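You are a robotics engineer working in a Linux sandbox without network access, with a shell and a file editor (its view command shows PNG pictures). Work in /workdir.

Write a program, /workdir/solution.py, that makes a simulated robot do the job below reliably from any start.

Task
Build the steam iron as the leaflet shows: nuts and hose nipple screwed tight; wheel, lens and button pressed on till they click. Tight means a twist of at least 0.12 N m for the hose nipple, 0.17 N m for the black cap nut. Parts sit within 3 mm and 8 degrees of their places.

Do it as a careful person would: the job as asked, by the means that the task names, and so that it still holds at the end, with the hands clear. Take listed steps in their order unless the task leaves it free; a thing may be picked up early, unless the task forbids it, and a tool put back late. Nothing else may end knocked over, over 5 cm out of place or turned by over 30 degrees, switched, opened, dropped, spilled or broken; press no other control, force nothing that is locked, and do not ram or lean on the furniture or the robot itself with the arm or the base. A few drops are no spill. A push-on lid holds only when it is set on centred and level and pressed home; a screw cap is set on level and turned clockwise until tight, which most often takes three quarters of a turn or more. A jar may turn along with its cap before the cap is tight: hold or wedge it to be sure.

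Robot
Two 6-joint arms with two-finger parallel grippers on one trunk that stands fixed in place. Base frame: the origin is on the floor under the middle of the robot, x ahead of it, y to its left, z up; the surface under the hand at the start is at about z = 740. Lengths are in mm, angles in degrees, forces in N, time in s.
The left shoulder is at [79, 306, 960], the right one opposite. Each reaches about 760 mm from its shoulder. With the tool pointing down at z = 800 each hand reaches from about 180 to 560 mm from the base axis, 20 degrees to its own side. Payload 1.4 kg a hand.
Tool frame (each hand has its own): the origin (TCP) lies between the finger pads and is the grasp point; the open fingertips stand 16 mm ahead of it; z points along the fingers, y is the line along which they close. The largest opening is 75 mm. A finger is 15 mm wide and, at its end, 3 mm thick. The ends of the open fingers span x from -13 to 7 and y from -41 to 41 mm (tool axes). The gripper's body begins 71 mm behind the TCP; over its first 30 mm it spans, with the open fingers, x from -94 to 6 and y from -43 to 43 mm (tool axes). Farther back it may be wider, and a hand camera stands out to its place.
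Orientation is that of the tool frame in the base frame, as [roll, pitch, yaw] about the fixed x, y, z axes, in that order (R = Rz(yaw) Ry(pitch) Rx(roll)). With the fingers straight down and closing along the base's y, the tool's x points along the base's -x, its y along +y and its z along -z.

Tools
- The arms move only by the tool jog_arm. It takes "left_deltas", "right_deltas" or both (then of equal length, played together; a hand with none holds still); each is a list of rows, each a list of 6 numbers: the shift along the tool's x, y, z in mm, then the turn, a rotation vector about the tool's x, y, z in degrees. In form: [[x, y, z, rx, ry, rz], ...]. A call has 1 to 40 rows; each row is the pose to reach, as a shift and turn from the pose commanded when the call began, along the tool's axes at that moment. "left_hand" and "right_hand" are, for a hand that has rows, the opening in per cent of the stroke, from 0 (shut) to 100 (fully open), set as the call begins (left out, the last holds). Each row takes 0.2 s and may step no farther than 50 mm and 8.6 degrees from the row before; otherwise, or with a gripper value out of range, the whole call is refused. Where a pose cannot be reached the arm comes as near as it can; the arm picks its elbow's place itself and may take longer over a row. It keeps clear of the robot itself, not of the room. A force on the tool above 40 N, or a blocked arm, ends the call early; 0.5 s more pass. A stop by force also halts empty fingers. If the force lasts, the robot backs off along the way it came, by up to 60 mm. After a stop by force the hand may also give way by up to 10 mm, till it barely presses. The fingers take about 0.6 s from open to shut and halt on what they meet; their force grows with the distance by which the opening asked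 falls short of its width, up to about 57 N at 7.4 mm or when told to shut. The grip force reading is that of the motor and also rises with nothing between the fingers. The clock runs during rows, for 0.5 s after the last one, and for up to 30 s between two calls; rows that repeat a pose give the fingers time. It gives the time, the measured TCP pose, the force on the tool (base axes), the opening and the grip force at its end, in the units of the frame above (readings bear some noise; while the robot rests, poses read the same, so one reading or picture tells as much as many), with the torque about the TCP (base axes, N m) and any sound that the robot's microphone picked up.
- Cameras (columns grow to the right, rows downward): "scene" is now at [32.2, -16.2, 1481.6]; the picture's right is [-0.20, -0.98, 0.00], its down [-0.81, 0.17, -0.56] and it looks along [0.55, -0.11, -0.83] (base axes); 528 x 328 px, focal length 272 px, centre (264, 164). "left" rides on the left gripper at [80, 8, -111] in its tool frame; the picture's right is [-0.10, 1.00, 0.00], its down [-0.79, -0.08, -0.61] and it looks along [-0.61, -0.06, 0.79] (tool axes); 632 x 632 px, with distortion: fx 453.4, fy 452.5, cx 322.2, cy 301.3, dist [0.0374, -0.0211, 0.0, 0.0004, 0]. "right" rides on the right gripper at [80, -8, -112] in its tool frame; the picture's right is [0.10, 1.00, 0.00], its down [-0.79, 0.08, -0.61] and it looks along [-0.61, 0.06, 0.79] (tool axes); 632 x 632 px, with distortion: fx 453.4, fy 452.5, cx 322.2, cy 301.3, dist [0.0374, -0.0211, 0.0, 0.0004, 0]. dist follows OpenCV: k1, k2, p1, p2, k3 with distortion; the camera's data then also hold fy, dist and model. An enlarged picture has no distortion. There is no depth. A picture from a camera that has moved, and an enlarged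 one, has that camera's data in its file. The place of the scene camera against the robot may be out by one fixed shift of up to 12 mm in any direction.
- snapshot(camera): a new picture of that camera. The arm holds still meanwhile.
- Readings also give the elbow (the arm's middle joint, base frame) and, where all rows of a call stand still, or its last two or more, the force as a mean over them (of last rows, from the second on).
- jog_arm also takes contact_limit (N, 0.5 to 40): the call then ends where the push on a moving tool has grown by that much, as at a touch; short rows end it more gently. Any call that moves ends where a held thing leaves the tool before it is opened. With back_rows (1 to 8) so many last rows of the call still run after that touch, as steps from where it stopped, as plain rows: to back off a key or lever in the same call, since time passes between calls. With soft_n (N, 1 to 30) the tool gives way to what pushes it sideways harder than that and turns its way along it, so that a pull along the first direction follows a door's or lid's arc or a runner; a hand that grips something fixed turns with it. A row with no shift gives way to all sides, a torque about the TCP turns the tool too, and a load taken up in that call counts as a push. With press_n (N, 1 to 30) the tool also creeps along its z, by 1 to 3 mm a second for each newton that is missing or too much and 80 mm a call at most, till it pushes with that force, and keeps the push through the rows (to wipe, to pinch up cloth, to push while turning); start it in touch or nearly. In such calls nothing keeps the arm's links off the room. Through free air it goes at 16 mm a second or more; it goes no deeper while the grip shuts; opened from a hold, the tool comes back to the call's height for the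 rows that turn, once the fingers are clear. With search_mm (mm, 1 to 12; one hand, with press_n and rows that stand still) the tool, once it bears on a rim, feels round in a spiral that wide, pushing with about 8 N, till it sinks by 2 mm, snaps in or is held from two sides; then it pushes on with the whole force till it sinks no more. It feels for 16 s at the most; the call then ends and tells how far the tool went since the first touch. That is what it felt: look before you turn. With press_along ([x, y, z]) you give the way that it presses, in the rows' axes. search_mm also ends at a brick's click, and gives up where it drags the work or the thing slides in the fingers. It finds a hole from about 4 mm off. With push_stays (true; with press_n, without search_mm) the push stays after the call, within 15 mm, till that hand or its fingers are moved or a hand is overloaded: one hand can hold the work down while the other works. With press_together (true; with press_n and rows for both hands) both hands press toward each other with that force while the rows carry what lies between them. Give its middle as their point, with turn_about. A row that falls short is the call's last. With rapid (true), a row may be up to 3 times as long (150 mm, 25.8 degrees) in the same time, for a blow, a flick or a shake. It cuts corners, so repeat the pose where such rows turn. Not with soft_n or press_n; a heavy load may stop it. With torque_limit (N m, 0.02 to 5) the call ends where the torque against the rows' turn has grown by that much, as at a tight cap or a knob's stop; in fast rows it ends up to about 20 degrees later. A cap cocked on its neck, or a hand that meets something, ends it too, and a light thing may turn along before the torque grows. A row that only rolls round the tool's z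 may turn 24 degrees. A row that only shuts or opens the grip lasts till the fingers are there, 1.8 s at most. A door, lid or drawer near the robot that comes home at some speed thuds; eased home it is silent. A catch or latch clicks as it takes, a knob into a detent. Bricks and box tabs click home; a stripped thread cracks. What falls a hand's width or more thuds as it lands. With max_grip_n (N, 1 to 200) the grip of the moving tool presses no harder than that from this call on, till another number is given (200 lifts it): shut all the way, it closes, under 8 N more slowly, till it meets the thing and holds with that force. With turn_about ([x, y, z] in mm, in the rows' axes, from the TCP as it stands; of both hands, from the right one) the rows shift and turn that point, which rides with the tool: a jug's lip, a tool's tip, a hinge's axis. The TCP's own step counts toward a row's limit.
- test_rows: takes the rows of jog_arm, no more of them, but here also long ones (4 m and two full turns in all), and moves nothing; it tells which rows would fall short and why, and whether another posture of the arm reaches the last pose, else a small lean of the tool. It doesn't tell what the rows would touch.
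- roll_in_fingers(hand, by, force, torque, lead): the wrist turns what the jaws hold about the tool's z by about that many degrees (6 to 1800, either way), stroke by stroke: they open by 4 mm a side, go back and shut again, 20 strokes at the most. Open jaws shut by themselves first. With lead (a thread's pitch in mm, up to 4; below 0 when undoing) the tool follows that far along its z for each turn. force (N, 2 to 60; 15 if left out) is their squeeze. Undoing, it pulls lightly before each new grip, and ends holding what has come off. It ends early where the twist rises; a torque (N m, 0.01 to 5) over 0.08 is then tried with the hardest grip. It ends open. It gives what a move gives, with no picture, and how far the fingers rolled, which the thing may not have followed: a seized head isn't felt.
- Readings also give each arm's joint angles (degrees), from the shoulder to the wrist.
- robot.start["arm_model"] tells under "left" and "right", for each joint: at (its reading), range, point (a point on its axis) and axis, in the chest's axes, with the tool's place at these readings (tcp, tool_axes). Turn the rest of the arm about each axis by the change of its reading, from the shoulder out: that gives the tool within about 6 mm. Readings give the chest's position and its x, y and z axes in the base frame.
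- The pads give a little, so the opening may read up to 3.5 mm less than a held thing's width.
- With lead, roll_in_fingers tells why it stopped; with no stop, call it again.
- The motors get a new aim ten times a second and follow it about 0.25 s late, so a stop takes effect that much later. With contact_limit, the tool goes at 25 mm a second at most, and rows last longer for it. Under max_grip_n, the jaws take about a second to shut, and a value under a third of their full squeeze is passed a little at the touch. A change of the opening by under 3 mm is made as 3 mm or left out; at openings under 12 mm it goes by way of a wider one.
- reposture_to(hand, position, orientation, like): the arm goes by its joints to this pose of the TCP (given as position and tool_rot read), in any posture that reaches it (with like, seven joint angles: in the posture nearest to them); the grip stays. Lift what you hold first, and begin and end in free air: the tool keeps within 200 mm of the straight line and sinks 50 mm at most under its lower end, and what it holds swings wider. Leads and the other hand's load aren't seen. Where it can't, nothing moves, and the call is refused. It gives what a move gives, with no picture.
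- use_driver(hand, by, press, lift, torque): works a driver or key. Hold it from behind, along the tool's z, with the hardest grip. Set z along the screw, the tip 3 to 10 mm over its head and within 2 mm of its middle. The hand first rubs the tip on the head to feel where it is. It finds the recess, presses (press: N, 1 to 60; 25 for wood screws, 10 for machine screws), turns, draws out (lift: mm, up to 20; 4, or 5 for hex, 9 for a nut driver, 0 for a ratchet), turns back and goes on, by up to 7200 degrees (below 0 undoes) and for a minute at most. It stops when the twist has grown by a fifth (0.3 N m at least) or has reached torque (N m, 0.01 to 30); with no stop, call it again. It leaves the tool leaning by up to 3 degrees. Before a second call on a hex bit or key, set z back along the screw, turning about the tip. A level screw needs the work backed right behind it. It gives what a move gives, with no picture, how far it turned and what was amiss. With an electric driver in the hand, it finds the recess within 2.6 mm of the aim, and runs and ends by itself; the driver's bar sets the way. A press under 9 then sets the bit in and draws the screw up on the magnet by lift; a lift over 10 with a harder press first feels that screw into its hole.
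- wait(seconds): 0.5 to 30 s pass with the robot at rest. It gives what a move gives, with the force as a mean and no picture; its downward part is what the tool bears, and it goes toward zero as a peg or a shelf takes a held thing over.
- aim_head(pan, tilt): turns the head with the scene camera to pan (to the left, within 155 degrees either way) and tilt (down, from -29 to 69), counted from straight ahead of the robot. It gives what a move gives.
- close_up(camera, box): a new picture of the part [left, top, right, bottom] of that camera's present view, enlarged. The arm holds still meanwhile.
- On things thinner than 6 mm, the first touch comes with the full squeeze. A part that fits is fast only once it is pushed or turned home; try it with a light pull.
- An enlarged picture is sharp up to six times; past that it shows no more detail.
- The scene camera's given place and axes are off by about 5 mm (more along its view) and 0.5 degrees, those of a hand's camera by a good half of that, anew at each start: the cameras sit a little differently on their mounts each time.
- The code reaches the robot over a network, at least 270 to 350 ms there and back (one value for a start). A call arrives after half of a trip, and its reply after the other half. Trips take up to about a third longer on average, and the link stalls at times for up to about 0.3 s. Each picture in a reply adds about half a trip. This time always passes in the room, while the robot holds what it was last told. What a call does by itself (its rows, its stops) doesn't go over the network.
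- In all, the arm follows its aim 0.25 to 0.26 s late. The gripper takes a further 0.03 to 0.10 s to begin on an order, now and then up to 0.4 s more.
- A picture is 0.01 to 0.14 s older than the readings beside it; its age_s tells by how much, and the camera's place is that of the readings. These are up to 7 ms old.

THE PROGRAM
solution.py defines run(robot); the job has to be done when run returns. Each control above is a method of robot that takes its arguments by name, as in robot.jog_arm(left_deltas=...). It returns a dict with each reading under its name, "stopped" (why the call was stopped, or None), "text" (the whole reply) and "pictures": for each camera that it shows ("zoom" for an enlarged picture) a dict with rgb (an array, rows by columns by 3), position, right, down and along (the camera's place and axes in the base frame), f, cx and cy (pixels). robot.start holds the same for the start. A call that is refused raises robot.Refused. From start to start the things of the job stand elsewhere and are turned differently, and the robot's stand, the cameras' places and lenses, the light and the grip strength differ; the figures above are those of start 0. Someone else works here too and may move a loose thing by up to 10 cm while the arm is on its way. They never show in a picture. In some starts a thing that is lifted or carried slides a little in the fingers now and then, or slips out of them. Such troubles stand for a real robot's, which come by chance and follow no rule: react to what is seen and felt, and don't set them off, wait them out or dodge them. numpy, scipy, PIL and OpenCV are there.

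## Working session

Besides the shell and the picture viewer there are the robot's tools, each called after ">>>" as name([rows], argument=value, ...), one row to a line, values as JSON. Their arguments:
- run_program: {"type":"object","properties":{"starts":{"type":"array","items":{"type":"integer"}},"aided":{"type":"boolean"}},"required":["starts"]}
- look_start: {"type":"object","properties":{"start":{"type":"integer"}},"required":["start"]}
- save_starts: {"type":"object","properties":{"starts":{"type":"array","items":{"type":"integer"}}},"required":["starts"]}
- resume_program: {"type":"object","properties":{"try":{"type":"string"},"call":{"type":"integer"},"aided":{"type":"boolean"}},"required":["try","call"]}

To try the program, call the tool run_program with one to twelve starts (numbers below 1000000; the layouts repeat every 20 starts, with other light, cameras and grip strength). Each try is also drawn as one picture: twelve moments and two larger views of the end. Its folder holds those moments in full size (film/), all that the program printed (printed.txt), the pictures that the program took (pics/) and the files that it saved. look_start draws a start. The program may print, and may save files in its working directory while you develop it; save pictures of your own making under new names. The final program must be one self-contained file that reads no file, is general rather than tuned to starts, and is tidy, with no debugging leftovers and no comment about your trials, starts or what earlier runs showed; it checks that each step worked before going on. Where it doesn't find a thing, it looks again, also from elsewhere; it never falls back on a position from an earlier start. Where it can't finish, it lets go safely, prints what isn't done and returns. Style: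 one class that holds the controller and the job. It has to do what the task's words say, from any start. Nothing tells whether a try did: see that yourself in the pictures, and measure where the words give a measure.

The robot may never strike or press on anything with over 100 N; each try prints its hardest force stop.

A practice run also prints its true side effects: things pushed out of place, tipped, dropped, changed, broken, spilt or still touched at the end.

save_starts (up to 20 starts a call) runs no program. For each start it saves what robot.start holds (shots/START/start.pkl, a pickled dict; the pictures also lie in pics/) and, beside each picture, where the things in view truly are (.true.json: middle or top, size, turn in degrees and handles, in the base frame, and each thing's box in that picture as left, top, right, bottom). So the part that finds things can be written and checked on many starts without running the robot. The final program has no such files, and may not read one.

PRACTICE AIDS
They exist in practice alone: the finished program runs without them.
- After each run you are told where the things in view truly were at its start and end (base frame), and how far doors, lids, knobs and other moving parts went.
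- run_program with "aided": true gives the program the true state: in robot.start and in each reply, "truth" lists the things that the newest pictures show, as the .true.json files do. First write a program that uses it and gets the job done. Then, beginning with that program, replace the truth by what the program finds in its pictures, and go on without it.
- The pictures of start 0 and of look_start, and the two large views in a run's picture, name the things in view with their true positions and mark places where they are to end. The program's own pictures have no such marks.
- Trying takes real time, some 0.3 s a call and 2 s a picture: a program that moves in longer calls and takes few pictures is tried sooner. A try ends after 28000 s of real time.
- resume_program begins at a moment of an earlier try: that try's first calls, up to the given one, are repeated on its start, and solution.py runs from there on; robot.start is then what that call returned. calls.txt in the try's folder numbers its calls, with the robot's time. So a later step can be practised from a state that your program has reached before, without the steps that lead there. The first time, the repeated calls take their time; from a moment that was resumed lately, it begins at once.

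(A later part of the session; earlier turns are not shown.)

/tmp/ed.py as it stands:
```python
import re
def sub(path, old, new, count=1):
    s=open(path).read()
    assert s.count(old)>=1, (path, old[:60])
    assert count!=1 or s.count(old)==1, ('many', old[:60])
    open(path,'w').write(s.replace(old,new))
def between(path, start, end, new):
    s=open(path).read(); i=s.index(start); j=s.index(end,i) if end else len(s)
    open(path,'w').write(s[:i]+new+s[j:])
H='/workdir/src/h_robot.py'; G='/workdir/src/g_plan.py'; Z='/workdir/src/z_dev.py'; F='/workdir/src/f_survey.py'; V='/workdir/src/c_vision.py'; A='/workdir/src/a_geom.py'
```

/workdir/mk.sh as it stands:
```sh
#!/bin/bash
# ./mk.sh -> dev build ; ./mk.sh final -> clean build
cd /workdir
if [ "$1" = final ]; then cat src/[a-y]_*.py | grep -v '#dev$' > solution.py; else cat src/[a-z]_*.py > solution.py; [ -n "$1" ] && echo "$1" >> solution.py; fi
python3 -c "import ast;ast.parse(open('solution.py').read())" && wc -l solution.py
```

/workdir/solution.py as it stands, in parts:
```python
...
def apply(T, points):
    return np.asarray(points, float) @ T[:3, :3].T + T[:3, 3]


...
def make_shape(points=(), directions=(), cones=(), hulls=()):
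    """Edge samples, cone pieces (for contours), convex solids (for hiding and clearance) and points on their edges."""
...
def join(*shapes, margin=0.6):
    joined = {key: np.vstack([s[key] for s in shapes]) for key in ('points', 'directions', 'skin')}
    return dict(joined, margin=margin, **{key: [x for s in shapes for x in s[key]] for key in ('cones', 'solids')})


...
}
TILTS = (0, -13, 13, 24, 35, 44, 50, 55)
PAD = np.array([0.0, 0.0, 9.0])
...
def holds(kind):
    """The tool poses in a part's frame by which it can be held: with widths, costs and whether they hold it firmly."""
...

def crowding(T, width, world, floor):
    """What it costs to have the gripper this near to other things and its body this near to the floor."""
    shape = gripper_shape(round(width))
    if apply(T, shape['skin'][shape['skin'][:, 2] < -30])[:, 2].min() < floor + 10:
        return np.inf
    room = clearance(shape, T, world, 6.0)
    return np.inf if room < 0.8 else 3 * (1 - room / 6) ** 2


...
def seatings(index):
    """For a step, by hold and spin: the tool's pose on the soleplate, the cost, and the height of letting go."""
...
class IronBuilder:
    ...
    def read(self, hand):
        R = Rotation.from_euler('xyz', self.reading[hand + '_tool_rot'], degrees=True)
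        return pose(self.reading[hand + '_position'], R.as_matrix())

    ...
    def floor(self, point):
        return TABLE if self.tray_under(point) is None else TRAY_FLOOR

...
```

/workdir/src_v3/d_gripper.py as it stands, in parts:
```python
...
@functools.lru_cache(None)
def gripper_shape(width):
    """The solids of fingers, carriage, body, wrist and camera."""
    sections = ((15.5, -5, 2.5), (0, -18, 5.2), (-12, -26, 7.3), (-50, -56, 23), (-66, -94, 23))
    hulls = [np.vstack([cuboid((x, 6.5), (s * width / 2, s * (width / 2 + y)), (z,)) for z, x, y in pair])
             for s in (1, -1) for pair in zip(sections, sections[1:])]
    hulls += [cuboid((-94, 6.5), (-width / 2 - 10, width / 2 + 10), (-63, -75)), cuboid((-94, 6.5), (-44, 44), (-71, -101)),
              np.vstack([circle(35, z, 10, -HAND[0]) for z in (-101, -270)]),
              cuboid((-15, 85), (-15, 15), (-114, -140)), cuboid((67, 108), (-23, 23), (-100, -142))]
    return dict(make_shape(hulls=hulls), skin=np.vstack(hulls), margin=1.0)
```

```bash
cd /workdir && for f in runs/017_start3 runs/017_start11; do grep -A32 -m1 " shift " $f/log.txt | grep -v look | cut -c1-190; echo; done; grep -h "check wheel" -A1 runs/017_start*/log.txt | grep -o "check wheel.*\|wheel \[[^|]*" | head -20
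```

```text
  14.3 c16 shift 4.19 left 582 30
  41.8 c17    drive left 26 left deg [-0.12, 1.02, -1.2, -0.37, -1.52, -1.12] mm [ 6.66 -0.07 -2.87] F [-5.7, 7.2, -2.1] w 16.80 q [-41, 53, 30, 86, 2, 7]
  45.7 c19    drive left 7 left deg [-0.14, 0.23, -0.05, 0.18, -0.27, -0.22] mm [-2.23 -1.01 -1.08] F [-3.5, 1.5, 0.8] w 16.80 q [-40, 58, 33, 86, -1, 3]
  48.2 c21    drive left 3 left deg [0.02, 0.26, 0.14, -0.48, -0.05, 0.04] mm [ 2.34 -0.05 -2.54] F [-0.3, 0.7, 1.0] w 16.80 q [-40, 58, 33, 86, -1, 3]
  51.0 c23    drive left 4 left deg [0.06, 0.35, 2.09, -0.26, -0.08, 0.14] mm [ -4.53   4.26 -10.82] F [-1.7, 0.5, 1.9] w 16.80 q [-40, 61, 27, 86, -1, 3]
  53.1 c24    drive left 5 left deg [0.06, 0.87, -0.3, 1.11, -0.08, 0.09] mm [-3.28  3.71 -5.19] F [-1.2, 1.1, -0.9] w 16.80 q [-40, 60, 30, 85, -1, 3]
  55.1 c25    drive left 5 left deg [0.0, -0.39, -0.47, 0.15, -0.21, -0.05] mm [ 0.72 -0.9   4.61] F [7.4, -6.1, 0.0] w 16.80 q [-40, 55, 42, 84, -1, 3]
  57.2 c26    drive left 5 left deg [0.0, -0.68, 0.62, -0.09, 0.0, 0.28] mm [-1.02  0.13  2.72] F [-0.3, -0.4, -3.3] w 16.80 q [-40, 56, 40, 85, -1, 4]
  60.5 c27    drive left 11 left deg [0.11, 0.84, 0.98, -0.4, -0.03, 0.19] mm [ -2.73   3.7  -10.26] F [5.5, -4.6, 2.8] w 16.80 q [-40, 67, 34, 81, -1, 3]
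  62.5 c28    drive left 5 left deg [0.0, 0.69, 0.64, -0.31, -0.22, -0.01] mm [-1.53  2.01 -7.78] F [-2.7, 1.8, 2.4] w 16.80 q [-40, 67, 34, 81, -1, 3]
  64.1 c29    drive left 3 left deg [0.0, 0.36, 0.51, -0.18, 0.0, 0.31] mm [-1.15  1.3  -4.66] F [-3.0, 2.5, 1.0] w 16.80 q [-40, 68, 33, 82, -1, 4]
  66.2 c30    drive left 5 left deg [0.0, 0.28, 0.35, -0.68, 0.0, 0.14] mm [ 1.06 -0.56 -4.01] F [-8.8, 7.2, -0.3] w 16.80 q [-40, 68, 33, 82, -1, 4]
  68.2 c31    drive left 5 left deg [0.0, -0.05, 0.98, -0.52, 0.0, 0.25] mm [-0.72  1.04 -3.41] F [-7.9, 7.2, 0.5] w 16.80 q [-40, 69, 32, 83, -1, 4]
  70.3 c32    drive left 5 left deg [0.0, 0.93, -0.89, 0.28, 0.0, 0.01] mm [-0.09  0.04 -3.85] F [-1.8, 0.9, 2.4] w 16.80 q [-40, 68, 33, 82, -1, 4]
  73.5 c34    drive left 5 left deg [0.17, -1.82, 1.04, 0.44, -0.24, -0.08] mm [ 1.47  3.8  11.07] F [5.8, -4.2, -2.0] w 5.30 q [-41, 72, 25, 85, -1, 3]
  75.2 c35    drive left 3 left deg [0.0, -3.63, 1.69, 1.33, -0.36, 0.0] mm [-3.54  3.38 23.45] F [5.6, -5.2, -7.2] w 5.30 q [-41, 70, 29, 84, -1, 3]
  77.2 c36    drive left 5 left deg [0.0, -3.21, 0.53, 1.35, -0.35, 0.0] mm [-1.07  1.18 24.14] F [12.5, -11.8, -6.5] w 5.30 q [-41, 69, 32, 83, -1, 3]
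  79.3 c37    drive left 5 left deg [0.0, -3.82, 1.72, 0.73, -0.24, 0.0] mm [-0.85  1.33 24.26] F [6.0, -4.4, -8.3] w 5.30 q [-41, 69, 30, 83, -1, 3]
  80.9 c38    drive left 3 left deg [0.0, -3.09, 0.45, 1.31, 0.0, 0.08] mm [-0.68  0.06 23.57] F [4.5, -4.0, -8.9] w 5.30 q [-41, 70, 30, 84, -1, 4]
  83.0 c39    drive left 5 left deg [0.0, -2.68, -0.39, 1.62, 0.0, 0.02] mm [-0.7  -0.31 23.5 ] F [6.0, -5.7, -7.8] w 5.30 q [-41, 69, 30, 84, -1, 4]
  87.2 c40    drive left 16 left deg [-0.07, -3.1, -0.74, 2.7, -0.63, -0.12] mm [ 1.14  2.89 24.48] F [10.2, -8.8, -11.0] w 5.30 q [-44, 44, 79, 62, 0, -48]
  88.8 c41    drive left 3 left deg [0.05, -0.44, 0.72, -0.16, -0.63, 0.0] mm [-0.58  3.31  0.02] F [9.1, -8.5, -4.2] w 5.30 q [-44, 43, 80, 59, 0, -48]
  90.1 c42    drive left 1 left deg [0.0, -0.14, 0.12, 0.0, 0.0, 0.03] mm [-0.29  0.37  0.53] F [1.2, -0.9, -1.9] w 5.30 q [-44, 43, 80, 59, 0, -48]
  93.8 c44    drive left 7 left deg [-0.01, -0.3, -0.1, -0.04, -0.02, -0.04] mm [ 0.04 -1.4   1.86] F [0.0, 0.5, -4.7] w 29.40 q [-44, 40, 65, 79, 0, -48]
  93.8 c45 shift 3.55 left 582 30
  99.3 c46    drive left 8 left deg [0.04, 0.48, -0.05, 0.08, 0.12, 0.26] mm [ 0.12  1.26 -2.46] F [-0.4, 1.0, 2.3] w 16.20 q [-45, 41, 65, 76, -1, -38]
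 101.8 c48    drive left 3 left deg [0.07, 0.42, -0.15, 0.28, 0.1, -0.01] mm [-0.77  0.79 -1.65] F [0.6, -0.3, 3.1] w 16.20 q [-45, 41, 66, 76, -1, -38]
 104.6 c49    drive left 9 left deg [0.07, 0.43, 0.21, 0.05, 0.1, 0.11] mm [-1.36  2.28 -3.09] F [0.2, -0.9, 3.3] w 16.20 q [-45, 45, 77, 61, -1, -38]

  13.7 c16 shift 5.82 left 630 30
  38.8 c17    drive left 32 left deg [-0.07, -0.04, 0.33, -0.54, 0.02, -0.07] mm [ 1.98  0.1  -0.82] F [-10.9, 8.0, -4.8] w 17.20 q [-35, 48, 38, 86, 13, 81]
  42.7 c19    drive left 7 left deg [0.23, 0.53, -0.45, 0.36, 0.28, 0.1] mm [-0.51  0.2  -1.72] F [-2.2, -0.1, 2.1] w 17.20 q [-32, 49, 50, 83, 15, 82]
  45.6 c21    drive left 4 left deg [0.11, 0.36, 0.24, 0.0, 0.08, 0.04] mm [-1.88  0.21 -3.87] F [1.6, -1.5, 3.9] w 17.20 q [-32, 49, 51, 82, 15, 82]
  48.5 c22    drive left 9 left deg [0.11, 0.62, 0.0, 0.17, 0.08, 0.04] mm [-1.44  2.14 -4.29] F [0.6, -0.6, 2.5] w 17.20 q [-32, 50, 66, 65, 15, 82]
  50.5 c23    drive left 5 left deg [0.0, 0.47, 0.23, 0.0, 0.04, -0.06] mm [-2.1   0.44 -4.39] F [-5.2, 3.1, 1.6] w 17.20 q [-32, 50, 66, 65, 14, 82]
  52.2 c24    drive left 3 left deg [0.0, 0.18, 0.02, 0.0, 0.0, -0.14] mm [-0.07  0.41 -1.38] F [-4.4, 3.1, 1.5] w 17.20 q [-32, 50, 66, 65, 14, 80]
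  55.5 c26    drive left 5 left deg [0.03, -1.19, -1.52, -0.59, -0.08, 0.33] mm [12.04 -5.12 14.73] F [-7.5, 6.3, -10.1] w 5.20 q [-33, 50, 63, 72, 15, 81]
  57.5 c27    drive left 5 left deg [0.0, -2.09, 0.0, -1.26, -0.33, 0.36] mm [ 8.13 -4.68 15.55] F [1.1, -1.5, -8.7] w 5.20 q [-33, 50, 63, 71, 15, 81]
  59.5 c28    drive left 5 left deg [0.0, -2.07, -0.16, -0.81, -0.28, 0.0] mm [ 7.23 -3.59 15.9 ] F [6.3, -2.6, -9.4] w 5.20 q [-33, 50, 63, 70, 15, 81]
  61.6 c29    drive left 5 left deg [0.0, -2.0, -0.25, -0.43, 0.1, 0.01] mm [ 5.63 -3.69 15.87] F [11.8, -6.3, -9.2] w 5.20 q [-33, 50, 64, 70, 15, 81]
  63.6 c30    drive left 5 left deg [0.0, -2.03, -0.63, 0.29, 0.0, 0.74] mm [ 5.77 -2.55 17.85] F [14.3, -8.7, -9.2] w 5.20 q [-33, 50, 64, 69, 15, 80]
  65.7 c31    drive left 5 left deg [0.0, -2.38, -0.23, -0.21, 0.0, 0.0] mm [ 5.61 -3.22 18.71] F [12.2, -7.0, -9.2] w 5.20 q [-33, 50, 65, 69, 15, 80]
  73.1 c32    drive left 32 left deg [-0.05, -0.66, -1.24, 2.04, -1.14, 0.25] mm [ 2.31  3.75 10.37] F [-8.8, 9.3, -8.2] w 5.20 q [-45, 48, 66, 60, -6, -47]
  75.2 c33    drive left 5 left deg [-0.03, -0.01, 1.0, -0.13, -0.7, 0.19] mm [-2.05  4.98 -3.84] F [4.3, -5.7, 3.8] w 5.20 q [-45, 49, 68, 56, -7, -47]
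  76.4 c34    drive left 1 left deg [0.0, 0.0, -0.02, 0.0, 0.0, 0.0] mm [0.38 0.49 0.19] F [0.3, -0.4, -0.6] w 5.20 q [-45, 49, 68, 56, -7, -47]
  79.9 c36    drive left 6 left deg [0.0, -0.73, 0.27, -0.18, 0.0, -0.07] mm [1.04 0.02 4.57] F [-8.7, 9.0, -4.3] w 29.20 q [-45, 49, 49, 76, -7, -47]
  86.5 c38    drive left 22 left deg [0.03, 1.73, 0.13, -0.26, -0.08, -0.04] mm [ -3.05  -0.86 -18.33] F [2.3, -2.1, 1.1] w 29.20 q [-5, 66, 34, 48, 3, -1]
  86.5 c39 stop inf 
  86.5 c39 stop 13.59 left 4 [510. 480.]
  96.2 c40    drive left 17 left deg [0.02, 0.49, 0.53, -0.68, 0.07, 0.31] mm [-1.61  1.97 -6.4 ] F [1.8, 1.3, 3.7] w 26.20 q [-6, 58, 64, 26, -4, -9]
  98.8 c42    drive left 4 left deg [0.12, 0.73, -1.3, 1.06, 0.14, 0.28] mm [ 0.72 -0.61 -0.98] F [-15.9, 0.1, 1.2] w 26.20 q [-5, 60, 62, 28, -1, -8]
 101.3 c44    drive left 3 left deg [0.08, 0.4, -0.47, -0.09, -0.29, -0.06] mm [ 1.96 -0.12 -0.85] F [-14.4, 1.1, 2.4] w 26.20 q [-5, 61, 61, 28, 0, -8]
 103.1 c45    drive left 4 left deg [0.08, 0.35, 0.07, 0.02, 0.05, -0.06] mm [-1.72  0.69 -3.52] F [0.4, 0.1, 3.5] w 26.20 q [-5, 62, 62, 26, -1, -8]
 105.2 c46    drive left 5 left deg [0.0, 0.34, 0.07, 0.0, 0.0, 0.0] mm [-1.67  0.27 -3.59] F [-4.0, 0.3, 2.1] w 26.20 q [-5, 62, 62, 26, -1, -7]
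 107.3 c47    drive left 5 left deg [0.0, 0.5, -0.2, 0.09, 0.0, 0.06] mm [-1.02  0.83 -3.57] F [-0.6, 0.8, 3.8] w 26.20 q [-5, 62, 62, 25, -1, -7]
 109.3 c48    drive left 5 left deg [0.0, 0.24, 0.08, 0.0, 0.0, 0.0] mm [-1.26  0.31 -2.65] F [-1.8, -0.4, 4.2] w 26.20 q [-5, 62, 62, 25, -1, -7]

check wheel 7 1.54 [0.86 1.51] True
wheel [14.   0.7] z[61.0, 75.0] t0 y-77.0
check wheel 7 1.77 [-0.5   0.41] True
wheel [12.   0.2] z[61.0, 75.0] t0 y106.0
check wheel 7 1.39 [-0.25  0.03] True
wheel [12.  0.] z[61.0, 75.0] t0 y19.0
check wheel 7 1.72 [-0.64  0.01] True
wheel [12.4  0.2] z[61.0, 75.0] t0 y-96.0
check wheel 7 1.34 [0.09 1.45] True
wheel [12.   1.8] z[61.0, 75.0] t0 y61.0
check wheel 7 1.18 [0.21 0.07] True
wheel [12.7  0. ] z[61.0, 75.0] t0 y-120.0
check wheel 7 1.21 [-0.16  0.14] True
wheel [12.  -0.7] z[61.0, 75.0] t0 y-134.0
check wheel 7 1.63 [1.17 1.44] True
wheel [14.   2.2] z[61.0, 75.0] t0 y109.0
check wheel 7 1.39 [0.99 0.51] True
wheel [13.9 -0.1] z[61.0, 75.0] t0 y-26.0
```

```bash
cd /workdir && cp -r src src_v4 && cat > /tmp/e1.py <<'EOF'
exec(open('/tmp/ed.py').read())
D='/workdir/src/d_gripper.py'
sub(D,'''def gripper_shape(width):
    """The solids of fingers, carriage, body, wrist and camera."""''','''def gripper_shape(width, flare=0.0):
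    """The solids of fingers, carriage, body, wrist and camera, grown by flare times their distance from the pads."""''')
sub(D,'''    return dict(make_shape(hulls=hulls), skin''','''    hulls = [corners + np.sign(corners - corners.mean(0)) * flare * np.clip(-corners[:, 2:], 0, 110) for corners in hulls]
    return dict(make_shape(hulls=hulls), skin''')
sub(G,'''def crowding(T, width, world, floor):
    """What it costs to have the gripper this near to other things and its body this near to the floor."""
    shape = gripper_shape(round(width))
    if apply(T, shape['skin'][shape['skin'][:, 2] < -30])[:, 2].min() < floor + 10:''','''def crowding(T, width, world, floor, flare=0.04):
    """What it costs to have the gripper this near to other things and its body this near to the floor."""
    shape = gripper_shape(round(width), flare)
    if apply(T, shape['skin'][shape['skin'][:, 2] < -30])[:, 2].min() < floor + 6:''')
sub(G,'TILTS = (0, -13, 13, 24,','TILTS = (0, -13, 13, -24, 24,')
EOF
python3 /tmp/e1.py && ./mk.sh && cat > /tmp/t1.py <<'EOF'
import sys; sys.path.insert(0,'/workdir')
import solution as S, numpy as np
for fl in (0.0,0.04):
    S.crowding.__defaults__=(fl,); S.seatings.cache_clear()
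    print('flare',fl)
    for i,st in enumerate(S.STEPS):
        tools,costs,drops=S.seatings(i)
        g=S.holds(st[0])[0]
        n=len(S.TILTS)
        per=[]
        # group by tilt
        tilt=np.round(np.degrees(np.arccos(-g[:,2,2]))*np.sign(g[:,2,0]+1e-9)).astype(int)
        print(i,st[0],' '.join('%d:%d/%.1f'%(t,np.isfinite(costs[tilt==t]).sum(),costs[tilt==t].min()) for t in sorted(set(tilt))))
EOF
python3 /tmp/t1.py
```

```text
2096 solution.py
flare 0.0
0 element -55:0/inf -50:1/0.1 -44:1/0.6 -35:0/inf -24:0/inf -13:0/inf 0:3/0.1 13:3/0.1 24:3/0.1
1 plate -55:2/1.7 -50:2/2.5 -44:4/2.7 -35:4/1.8 -24:6/2.5 -13:6/2.5 0:6/3.9 13:2/4.4 24:2/0.6
2 fuse -55:8/0.7 -50:6/0.7 -44:4/0.7 -35:0/inf -24:0/inf -13:0/inf 0:4/0.7 13:6/0.7 24:8/0.7
3 thermostat -55:24/0.0 -50:24/0.0 -44:24/0.0 -35:20/0.0 -24:18/0.0 -13:16/0.0 0:14/0.0 13:14/0.0 24:16/0.0
4 spacer -55:21/0.1 -50:24/0.1 -44:24/0.5 -35:24/1.7 -24:24/2.5 -13:24/2.5 0:24/3.3 13:21/0.1 24:20/0.1
5 spacer -55:20/0.1 -50:24/0.1 -44:24/0.5 -35:24/1.7 -24:24/2.5 -13:24/2.5 0:24/3.3 13:21/0.1 24:19/0.1
6 cover -55:6/0.0 -50:6/0.5 -44:6/1.0 -35:6/0.1 -24:6/0.0 -13:6/0.4 0:6/1.7 13:6/1.7 24:6/1.7
7 wheel -55:6/0.1 -50:6/0.1 -44:6/0.1 -35:6/0.5 -24:16/0.1 -13:12/0.1 0:12/0.8 13:6/0.2 24:6/0.1
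8 lens -55:13/0.8 -50:12/0.8 -44:11/0.8 -35:9/0.7 -24:3/0.8 -13:3/0.8 0:9/0.8 13:11/0.8 24:13/0.8
9 nipple -55:15/0.0 -50:15/0.0 -44:13/0.0 -35:13/0.0 -24:7/0.0 -13:10/0.0 0:13/0.0 13:13/0.0 24:15/0.0
10 post -55:24/0.0 -50:24/0.0 -44:24/0.0 -35:24/0.0 -24:24/0.0 -13:24/0.0 0:24/0.0 13:24/0.0 24:24/0.0
11 post -55:24/0.0 -50:24/0.0 -44:24/0.0 -35:24/0.0 -24:24/0.0 -13:24/0.0 0:24/0.0 13:24/0.0 24:24/0.0
12 handle -55:6/0.0 -50:6/0.0 -44:6/0.0 -35:6/0.0 -24:6/0.0 -13:6/0.0 0:6/0.0 13:6/0.0 24:6/0.0
13 washer -55:24/1.2 -50:24/1.1 -44:24/1.1 -35:24/1.2 -24:24/1.1 -13:24/1.1 0:24/1.1 13:24/1.1 24:24/1.1
14 washer -55:24/1.1 -50:24/1.1 -44:24/1.1 -35:24/1.1 -24:24/1.1 -13:24/1.1 0:24/1.1 13:24/1.1 24:24/1.1
15 nut -55:24/0.1 -50:24/0.1 -44:24/0.1 -35:24/0.1 -24:24/0.1 -13:24/0.1 0:24/0.1 13:24/0.1 24:24/0.1
16 nut -55:24/0.1 -50:24/0.1 -44:24/0.1 -35:24/0.1 -24:24/0.1 -13:24/0.1 0:24/0.1 13:24/0.1 24:24/0.1
17 button -55:11/0.9 -50:8/0.8 -44:8/0.6 -35:8/0.8 -24:10/0.7 -13:8/0.9 0:8/0.7 13:7/0.7 24:7/0.8
flare 0.04
0 element -55:0/inf -50:1/0.1 -44:1/2.2 -35:0/inf -24:0/inf -13:0/inf 0:2/1.3 13:3/0.1 24:3/0.1
1 plate -55:2/1.8 -50:2/2.5 -44:2/3.5 -35:4/2.5 -24:6/2.8 -13:4/3.0 0:6/5.3 13:0/inf 24:2/1.5
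2 fuse -55:8/0.7 -50:6/0.7 -44:2/1.9 -35:0/inf -24:0/inf -13:0/inf 0:2/1.7 13:6/0.7 24:8/0.7
3 thermostat -55:20/0.0 -50:20/0.0 -44:16/0.0 -35:14/0.0 -24:16/0.0 -13:9/0.0 0:10/0.7 13:8/0.0 24:13/0.0
4 spacer -55:19/0.1 -50:22/0.1 -44:24/0.8 -35:24/1.7 -24:24/2.5 -13:24/2.9 0:24/3.5 13:21/0.4 24:19/0.1
5 spacer -55:19/0.1 -50:22/0.1 -44:24/0.8 -35:24/1.7 -24:24/2.5 -13:24/2.9 0:24/3.5 13:21/0.4 24:19/0.1
6 cover -55:4/0.4 -50:6/0.9 -44:6/1.7 -35:6/0.7 -24:6/0.2 -13:6/0.4 0:6/1.7 13:6/2.2 24:6/2.2
7 wheel -55:6/0.1 -50:6/0.1 -44:2/0.1 -35:2/1.5 -24:8/0.3 -13:8/0.1 0:2/2.2 13:2/1.1 24:6/0.1
8 lens -55:13/0.8 -50:11/0.8 -44:9/0.8 -35:7/0.7 -24:1/0.8 -13:1/0.8 0:7/0.8 13:11/0.8 24:13/0.8
9 nipple -55:15/0.0 -50:14/0.0 -44:13/0.0 -35:11/0.0 -24:5/0.0 -13:6/0.0 0:9/0.0 13:13/0.0 24:15/0.0
10 post -55:24/0.0 -50:24/0.0 -44:24/0.0 -35:24/0.0 -24:24/0.0 -13:24/0.0 0:24/0.0 13:24/0.0 24:24/0.0
11 post -55:24/0.0 -50:24/0.0 -44:24/0.0 -35:24/0.0 -24:24/0.0 -13:24/0.0 0:24/0.0 13:24/0.0 24:24/0.0
12 handle -55:6/0.0 -50:6/0.0 -44:6/0.0 -35:6/0.0 -24:6/0.0 -13:6/0.0 0:6/0.0 13:6/0.0 24:6/0.0
13 washer -55:24/1.2 -50:24/1.1 -44:24/1.1 -35:24/1.2 -24:24/1.1 -13:24/1.1 0:24/1.1 13:24/1.1 24:24/1.1
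14 washer -55:24/1.1 -50:24/1.1 -44:24/1.1 -35:24/1.1 -24:24/1.1 -13:24/1.1 0:24/1.1 13:24/1.1 24:24/1.1
15 nut -55:24/0.1 -50:24/0.1 -44:24/0.1 -35:24/0.1 -24:24/0.1 -13:24/0.1 0:24/0.1 13:24/0.1 24:24/0.1
16 nut -55:24/0.1 -50:24/0.1 -44:24/0.1 -35:24/0.1 -24:24/0.1 -13:24/0.1 0:24/0.1 13:24/0.1 24:24/0.1
17 button -55:11/0.9 -50:7/0.8 -44:8/0.6 -35:8/0.8 -24:10/0.7 -13:8/0.9 0:8/0.7 13:7/0.7 24:7/0.8
```

```bash
cd /workdir && grep -n "way fuse" runs/017_start6/log.txt; awk '/way fuse/{c++} c==1' runs/017_start6/log.txt | grep -v "   drive\|text" | cut -c1-210 | head -60
```

```text
388: 686.1 c313 way fuse 2 7.07 left 6 2
681:1148.8 c619 way fuse 2 5.67 right 5 3
 686.1 c313 way fuse 2 7.07 left 6 2
 696.8 c315   look 63 0.2s [0.65] left hand moved [ 1.64 -0.56 -1.82  0.2  -0.37 -0.11] whee0:0.72/212 fuse0:0.65/81
 707.7 c320   look 64 0.1s [0.64 0.67] left hand moved [-0.57 -2.88 -5.29  0.54  0.33 -0.16] sole0:0.64/171 whee0:0.74/81 fuse0:0.67/62
 707.7 c320      load moved [ 1.04  0.62 -1.48 -1.04  6.36  0.07]
 718.6 c327   look 65 0.6s [0.8  0.73] left hand moved [ 0.14 -0.24  0.54 -0.02 -0.56  0.1 ] sole0:0.73/361 whee0:0.57/46 fuse0:0.66/66 elem0:0.49/226 plat0:0.74/331 sole1:0.76/123 fuse1:0.73/165 elem1:0.72/79 
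 718.6 c327      load moved [-0.37 -0.02 -0.07  0.27  1.57 -0.  ]
 718.6 c327 hover fuse 1.10 [[1.7, 0.6, 15.3]]
 723.3 c331   look 66 1.4s [0.76 0.73] left hand moved [ 0.04  0.2   0.05 -0.03  0.01  0.01] sole0:0.73/359 whee0:0.58/47 fuse0:0.67/66 elem0:0.53/227 plat0:0.74/334 sole1:0.77/119 fuse1:0.73/166 elem1:0.50/79 
 723.3 c331      load moved [-0.04 -0.01  0.    0.03  0.05 -0.  ]
 723.3 c331 hover fuse 0.70 [[1.9, 0.6, 14.0]]
 729.6 c336   look 67 0.7s [0.72 0.77] left hand moved [ 0.99  0.52  0.13  0.19 -0.06  0.02] sole0:0.78/357 whee0:0.46/40 fuse0:0.67/58 elem0:0.60/230 plat0:0.73/318 sole1:0.74/98 fuse1:0.77/143 elem1:0.43/151 
 729.6 c336      load moved [-0.05 -0.03 -0.01  0.02  0.01  0.  ]
 729.6 c336 entered fuse 1.01 [[1.6, 4.0, 7.0]] False
 745.7 c346   look 68 1.4s [0.73 0.69] left hand moved [-0.6   0.27 -0.68 -0.04  0.2  -0.2 ] sole0:0.74/359 whee0:0.55/40 fuse0:0.59/67 elem0:0.65/227 plat0:0.78/325 sole1:0.74/112 fuse1:0.69/166 elem1:0.45/136
 745.7 c346      load moved [-0.3  -0.26  0.32 -0.26 -0.11 -0.  ]
 745.7 c346 hover fuse 1.84 [[0.5, 0.1, 13.2]]
 750.5 c350   look 69 0.7s [0.76 0.7 ] left hand moved [ 0.22 -0.42  0.34 -0.15 -0.07 -0.06] sole0:0.75/365 whee0:0.52/33 fuse0:0.57/66 elem0:0.52/235 plat0:0.74/334 sole1:0.76/119 fuse1:0.70/167 elem1:0.50/76 
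 750.5 c350      load moved [-0.48 -0.1  -0.01 -0.22 -0.11 -0.  ]
 750.5 c350 hover fuse 1.08 [[3.4, 1.2, 14.6]]
 757.2 c355   look 70 0.7s [0.73 0.71] left hand moved [ 0.07  0.72 -0.51  0.03 -0.01 -0.07] sole0:0.76/354 whee0:0.55/35 fuse0:0.57/66 elem0:0.58/226 plat0:0.75/319 sole1:0.76/106 fuse1:0.71/167 elem1:0.48/153
 757.2 c355      load moved [-0.38 -0.09 -0.01 -0.1  -0.04 -0.  ]
 757.2 c355 hover fuse 0.71 [[1.1, 0.6, 10.8]]
 763.3 c360   look 71 0.7s [0.75 0.75] left hand moved [ 0.74 -0.68  0.69  0.01  0.02  0.2 ] sole0:0.77/351 whee0:0.50/50 fuse0:0.60/59 elem0:0.61/229 plat0:0.76/317 sole1:0.76/99 fuse1:0.75/147 elem1:0.59/149 
 763.3 c360      load moved [ 0.01 -0.03  0.05 -0.11  0.06 -0.  ]
 763.3 c360 entered fuse 0.59 [[1.7, 2.8, 7.4]] False
 767.6 c361 witness [[   0.14    0.78   -0.62]
 [ 397.73 -266.9   898.79]] [  -14.08    19.68   107.58  3435.89 -2973.69 -5477.3 ]
 774.6 c365   look 72 1.0s [0.71] right hand moved [ 3.7  -0.32  2.26  0.71 -2.03 -0.3 ] sole0:0.68/216 ther0:0.59/55 whee0:0.77/37 lens0:0.66/16 butt0:0.54/13 elem0:0.57/149 plat0:0.60/83 sole1:0.72/376 ther1:
 781.4 c371   look 73 1.1s [0.74 0.69] left hand moved [ 0.45 -0.85 -1.33  0.1   0.01 -0.31] sole0:0.76/347 whee0:0.55/40 fuse0:0.57/66 elem0:0.60/226 plat0:0.76/327 sole1:0.76/112 fuse1:0.69/167 elem1:0.54/151
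 781.4 c371      load moved [ 0.83  0.17 -0.   -0.06 -0.03 -0.  ]
 781.4 c371 hover fuse 1.69 [[1.7, 2.5, 11.7]]
 795.7 c380   look 74 1.4s [0.76 0.7 ] left hand moved [ 0.81 -0.29  1.64 -0.17 -0.22  0.1 ] sole0:0.73/355 whee0:0.58/51 fuse0:0.65/66 elem0:0.53/228 plat0:0.73/335 sole1:0.74/114 fuse1:0.70/164 elem1:0.54/96 
 795.7 c380      load moved [ 0.09  0.   -0.   -0.06 -0.08  0.  ]
 795.7 c380 hover fuse 0.63 [[1.9, 1.6, 13.3]]
 803.0 c386   look 75 1.0s [0.73 0.76] left hand moved [ 0.35  0.01 -0.13  0.03 -0.05 -0.07] sole0:0.77/397 whee0:0.48/50 fuse0:0.56/56 elem0:0.56/223 plat0:0.72/307 sole1:0.73/108 fuse1:0.76/139 elem1:0.55/156
 803.0 c386      load moved [-0.4  -0.11  0.03 -0.1  -0.05 -0.01]
 803.0 c386 entered fuse 2.21 [[-0.2, -0.1, 5.8]] False
 820.7 c397   look 76 1.5s [0.78 0.68] left hand moved [-0.31  0.04 -0.88 -0.07  0.07  0.36] sole0:0.73/363 whee0:0.62/41 fuse0:0.63/66 elem0:0.47/228 plat0:0.73/342 sole1:0.75/122 fuse1:0.68/164 elem1:0.63/77 
 820.7 c397      load moved [ 0.37  0.09 -0.01 -0.05  0.01  0.  ]
 820.7 c397 hover fuse 1.89 [[4.3, 2.9, 15.3]]
 828.7 c403   look 77 1.0s [0.79 0.69] left hand moved [-0.17  0.13  0.11  0.06 -0.02  0.16] sole0:0.75/357 whee0:0.63/49 fuse0:0.62/66 elem0:0.49/222 plat0:0.75/335 sole1:0.74/116 fuse1:0.69/166 elem1:0.74/84 
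 828.7 c403      load moved [-0.05 -0.01  0.01 -0.01 -0.03  0.  ]
 828.7 c403 hover fuse 0.48 [[2.6, 0.9, 13.9]]
 835.8 c409   look 78 1.0s [0.74 0.73] left hand moved [ 0.79  0.38  0.44  0.25 -0.12  0.05] sole0:0.77/367 whee0:0.52/50 fuse0:0.59/58 elem0:0.56/222 plat0:0.73/318 sole1:0.77/100 fuse1:0.73/143 elem1:0.58/154
 835.8 c409      load moved [ 0.04 -0.03 -0.01 -0.06  0.04 -0.  ]
 835.8 c409 entered fuse 0.58 [[1.3, 1.9, 7.4]] False
 845.0 c416   look 79 1.1s [0.77 0.68] left hand moved [-0.49 -0.9  -0.08 -0.31  0.09 -0.08] sole0:0.74/357 whee0:0.58/40 fuse0:0.63/66 elem0:0.46/226 plat0:0.73/334 sole1:0.75/120 fuse1:0.68/167 elem1:0.55/77 
 845.0 c416      load moved [ 0.01  0.03  0.01 -0.02 -0.05  0.  ]
 845.0 c416 hover fuse 1.48 [[2.8, 1.2, 14.0]]
 850.6 c421   look 80 1.0s [0.76 0.67] left hand moved [ 0.08  0.26  0.11  0.11 -0.05 -0.08] sole0:0.74/356 whee0:0.62/43 fuse0:0.65/66 elem0:0.55/222 plat0:0.75/338 sole1:0.75/121 fuse1:0.67/166 elem1:0.48/77 
 850.6 c421      load moved [-0.05 -0.02 -0.01 -0.01 -0.04  0.  ]
 850.6 c421 hover fuse 0.17 [[1.8, 2.1, 14.8]]
 858.1 c427   look 81 1.1s [0.73 0.73] left hand moved [-0.38 -0.26  0.    0.12  0.03 -0.05] sole0:0.79/365 whee0:0.49/48 fuse0:0.57/58 elem0:0.58/221 plat0:0.76/314 sole1:0.75/96 fuse1:0.73/142 elem1:0.49/155 
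 858.1 c427      load moved [ 0.05 -0.02  0.01 -0.08  0.08 -0.  ]
 858.1 c427 entered fuse 0.88 [[0.2, 0.9, 7.1]] False
 875.6 c438   look 82 1.0s [0.78 0.69] left hand moved [-0.13  0.24 -0.4  -0.04 -0.01 -0.04] sole0:0.74/357 whee0:0.63/48 fuse0:0.62/66 elem0:0.50/225 plat0:0.75/334 sole1:0.74/120 fuse1:0.69/166 elem1:0.68/78 
 875.6 c438      load moved [-0.24 -0.01  0.01 -0.01 -0.01 -0.  ]
 875.6 c438 hover fuse 0.79 [[2.2, 0.1, 14.6]]
 882.9 c444   look 83 1.0s [0.73 0.71] left hand moved [-0.76 -1.59  0.34  0.02 -0.02 -0.18] sole0:0.77/397 whee0:0.50/49 fuse0:0.53/56 elem0:0.54/222 plat0:0.71/307 sole1:0.74/109 fuse1:0.71/138 elem1:0.59/157
 882.9 c444      load moved [-0.15 -0.08 -0.02 -0.03 -0.1  -0.  ]
```

```bash
cd /workdir && grep -l "slipp\|left the\|no longer\|lost" runs/*/log.txt | head -30; grep -h "SETBACK.*stopped" runs/*/log.txt | cut -c1-200; ls runs/017_start6 | grep -v "look\|state" ; ls runs | tr '\n' ' '
```

```text
runs/015_start1/log.txt
runs/015_start8/log.txt
runs/015_start9/log.txt
runs/016_start13/log.txt
runs/016_start7/log.txt
runs/017_start11/log.txt
runs/017_start13/log.txt
runs/017_start15/log.txt
runs/017_start5/log.txt
runs/017_start7/log.txt
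runs/017_start8/log.txt
1395.0 c697 SETBACK 14 the right arm was stopped: stopped in row 12 (right hand): the held thing left the tool; the commanded pose is now the measured one
1137.1 c617 SETBACK 7 the left arm was stopped: stopped in row 10 (left hand): the force on the tool passed its limit at 46 N (the readings are from after the stop); the commanded pose is now the meas
1202.6 c658 SETBACK 7 the left arm was stopped: stopped in row 9 (left hand): the force on the tool passed its limit at 49 N (the readings are from after the stop); the commanded pose is now the measu
1264.9 c699 SETBACK 7 the left arm was stopped: stopped in row 9 (left hand): the force on the tool passed its limit at 45 N (the readings are from after the stop); the commanded pose is now the measu
 285.7 c136 SETBACK 1 the left arm was stopped: stopped in row 19 (left hand): the held thing left the tool; the commanded pose is now the measured one
2531.7 c1158 SETBACK 16 the left arm was stopped: stopped in row 25 (left hand): the held thing left the tool; the commanded pose is now the measured one
 694.2 c353 SETBACK 6 the right arm was stopped: stopped in row 7 (right hand): the held thing left the tool; the commanded pose is now the measured one
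1074.5 c586 SETBACK 6 the right arm was stopped: stopped in row 10 (right hand): the force on the tool changed by as much as was asked; the commanded pose now lies on the row's line, as far along as t
 161.5 c76 SETBACK 1 the left arm was stopped: stopped in row 18 (left hand): the held thing left the tool; the commanded pose is now the measured one
 746.9 c374 SETBACK 6 the right arm was stopped: stopped in row 6 (right hand): the held thing left the tool; the commanded pose is now the measured one
 927.0 c483 SETBACK 9 the right arm was stopped: stopped in row 7 (right hand): the held thing left the tool; the commanded pose is now the measured one
 154.4 c74 SETBACK 1 the left arm was stopped: stopped in row 18 (left hand): the held thing left the tool; the commanded pose is now the measured one
 168.2 c76 SETBACK 0 the left arm was stopped: stopped in row 7 (left hand): the held thing left the tool; the commanded pose is now the measured one
calls.txt
film
film.png
log.txt
pics
printed.txt
solution.py
002_start7 003_start7 005_start1 005_start15 005_start9 006_start1 006_start21 006_start41 007_start0 007_start10 007_start11 007_start13 007_start15 007_start17 007_start2 007_start4 007_start6 007_start8 008_start1 008_start15 008_start17 009_start1 009_start15 010_start14 010_start35 010_start9 011_start1 011_start14 011_start17 011_start8 011_start9 012_start1 013_start1 014_start1 015_start1 015_start10 015_start14 015_start15 015_start17 015_start4 015_start8 015_start9 016_start0 016_start12 016_start13 016_start16 016_start18 016_start19 016_start2 016_start24 016_start3 016_start30 016_start5 016_start7 017_start11 017_start13 017_start14 017_start15 017_start17 017_start19 017_start3 017_start5 017_start6 017_start7 017_start8 017_start9 
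```

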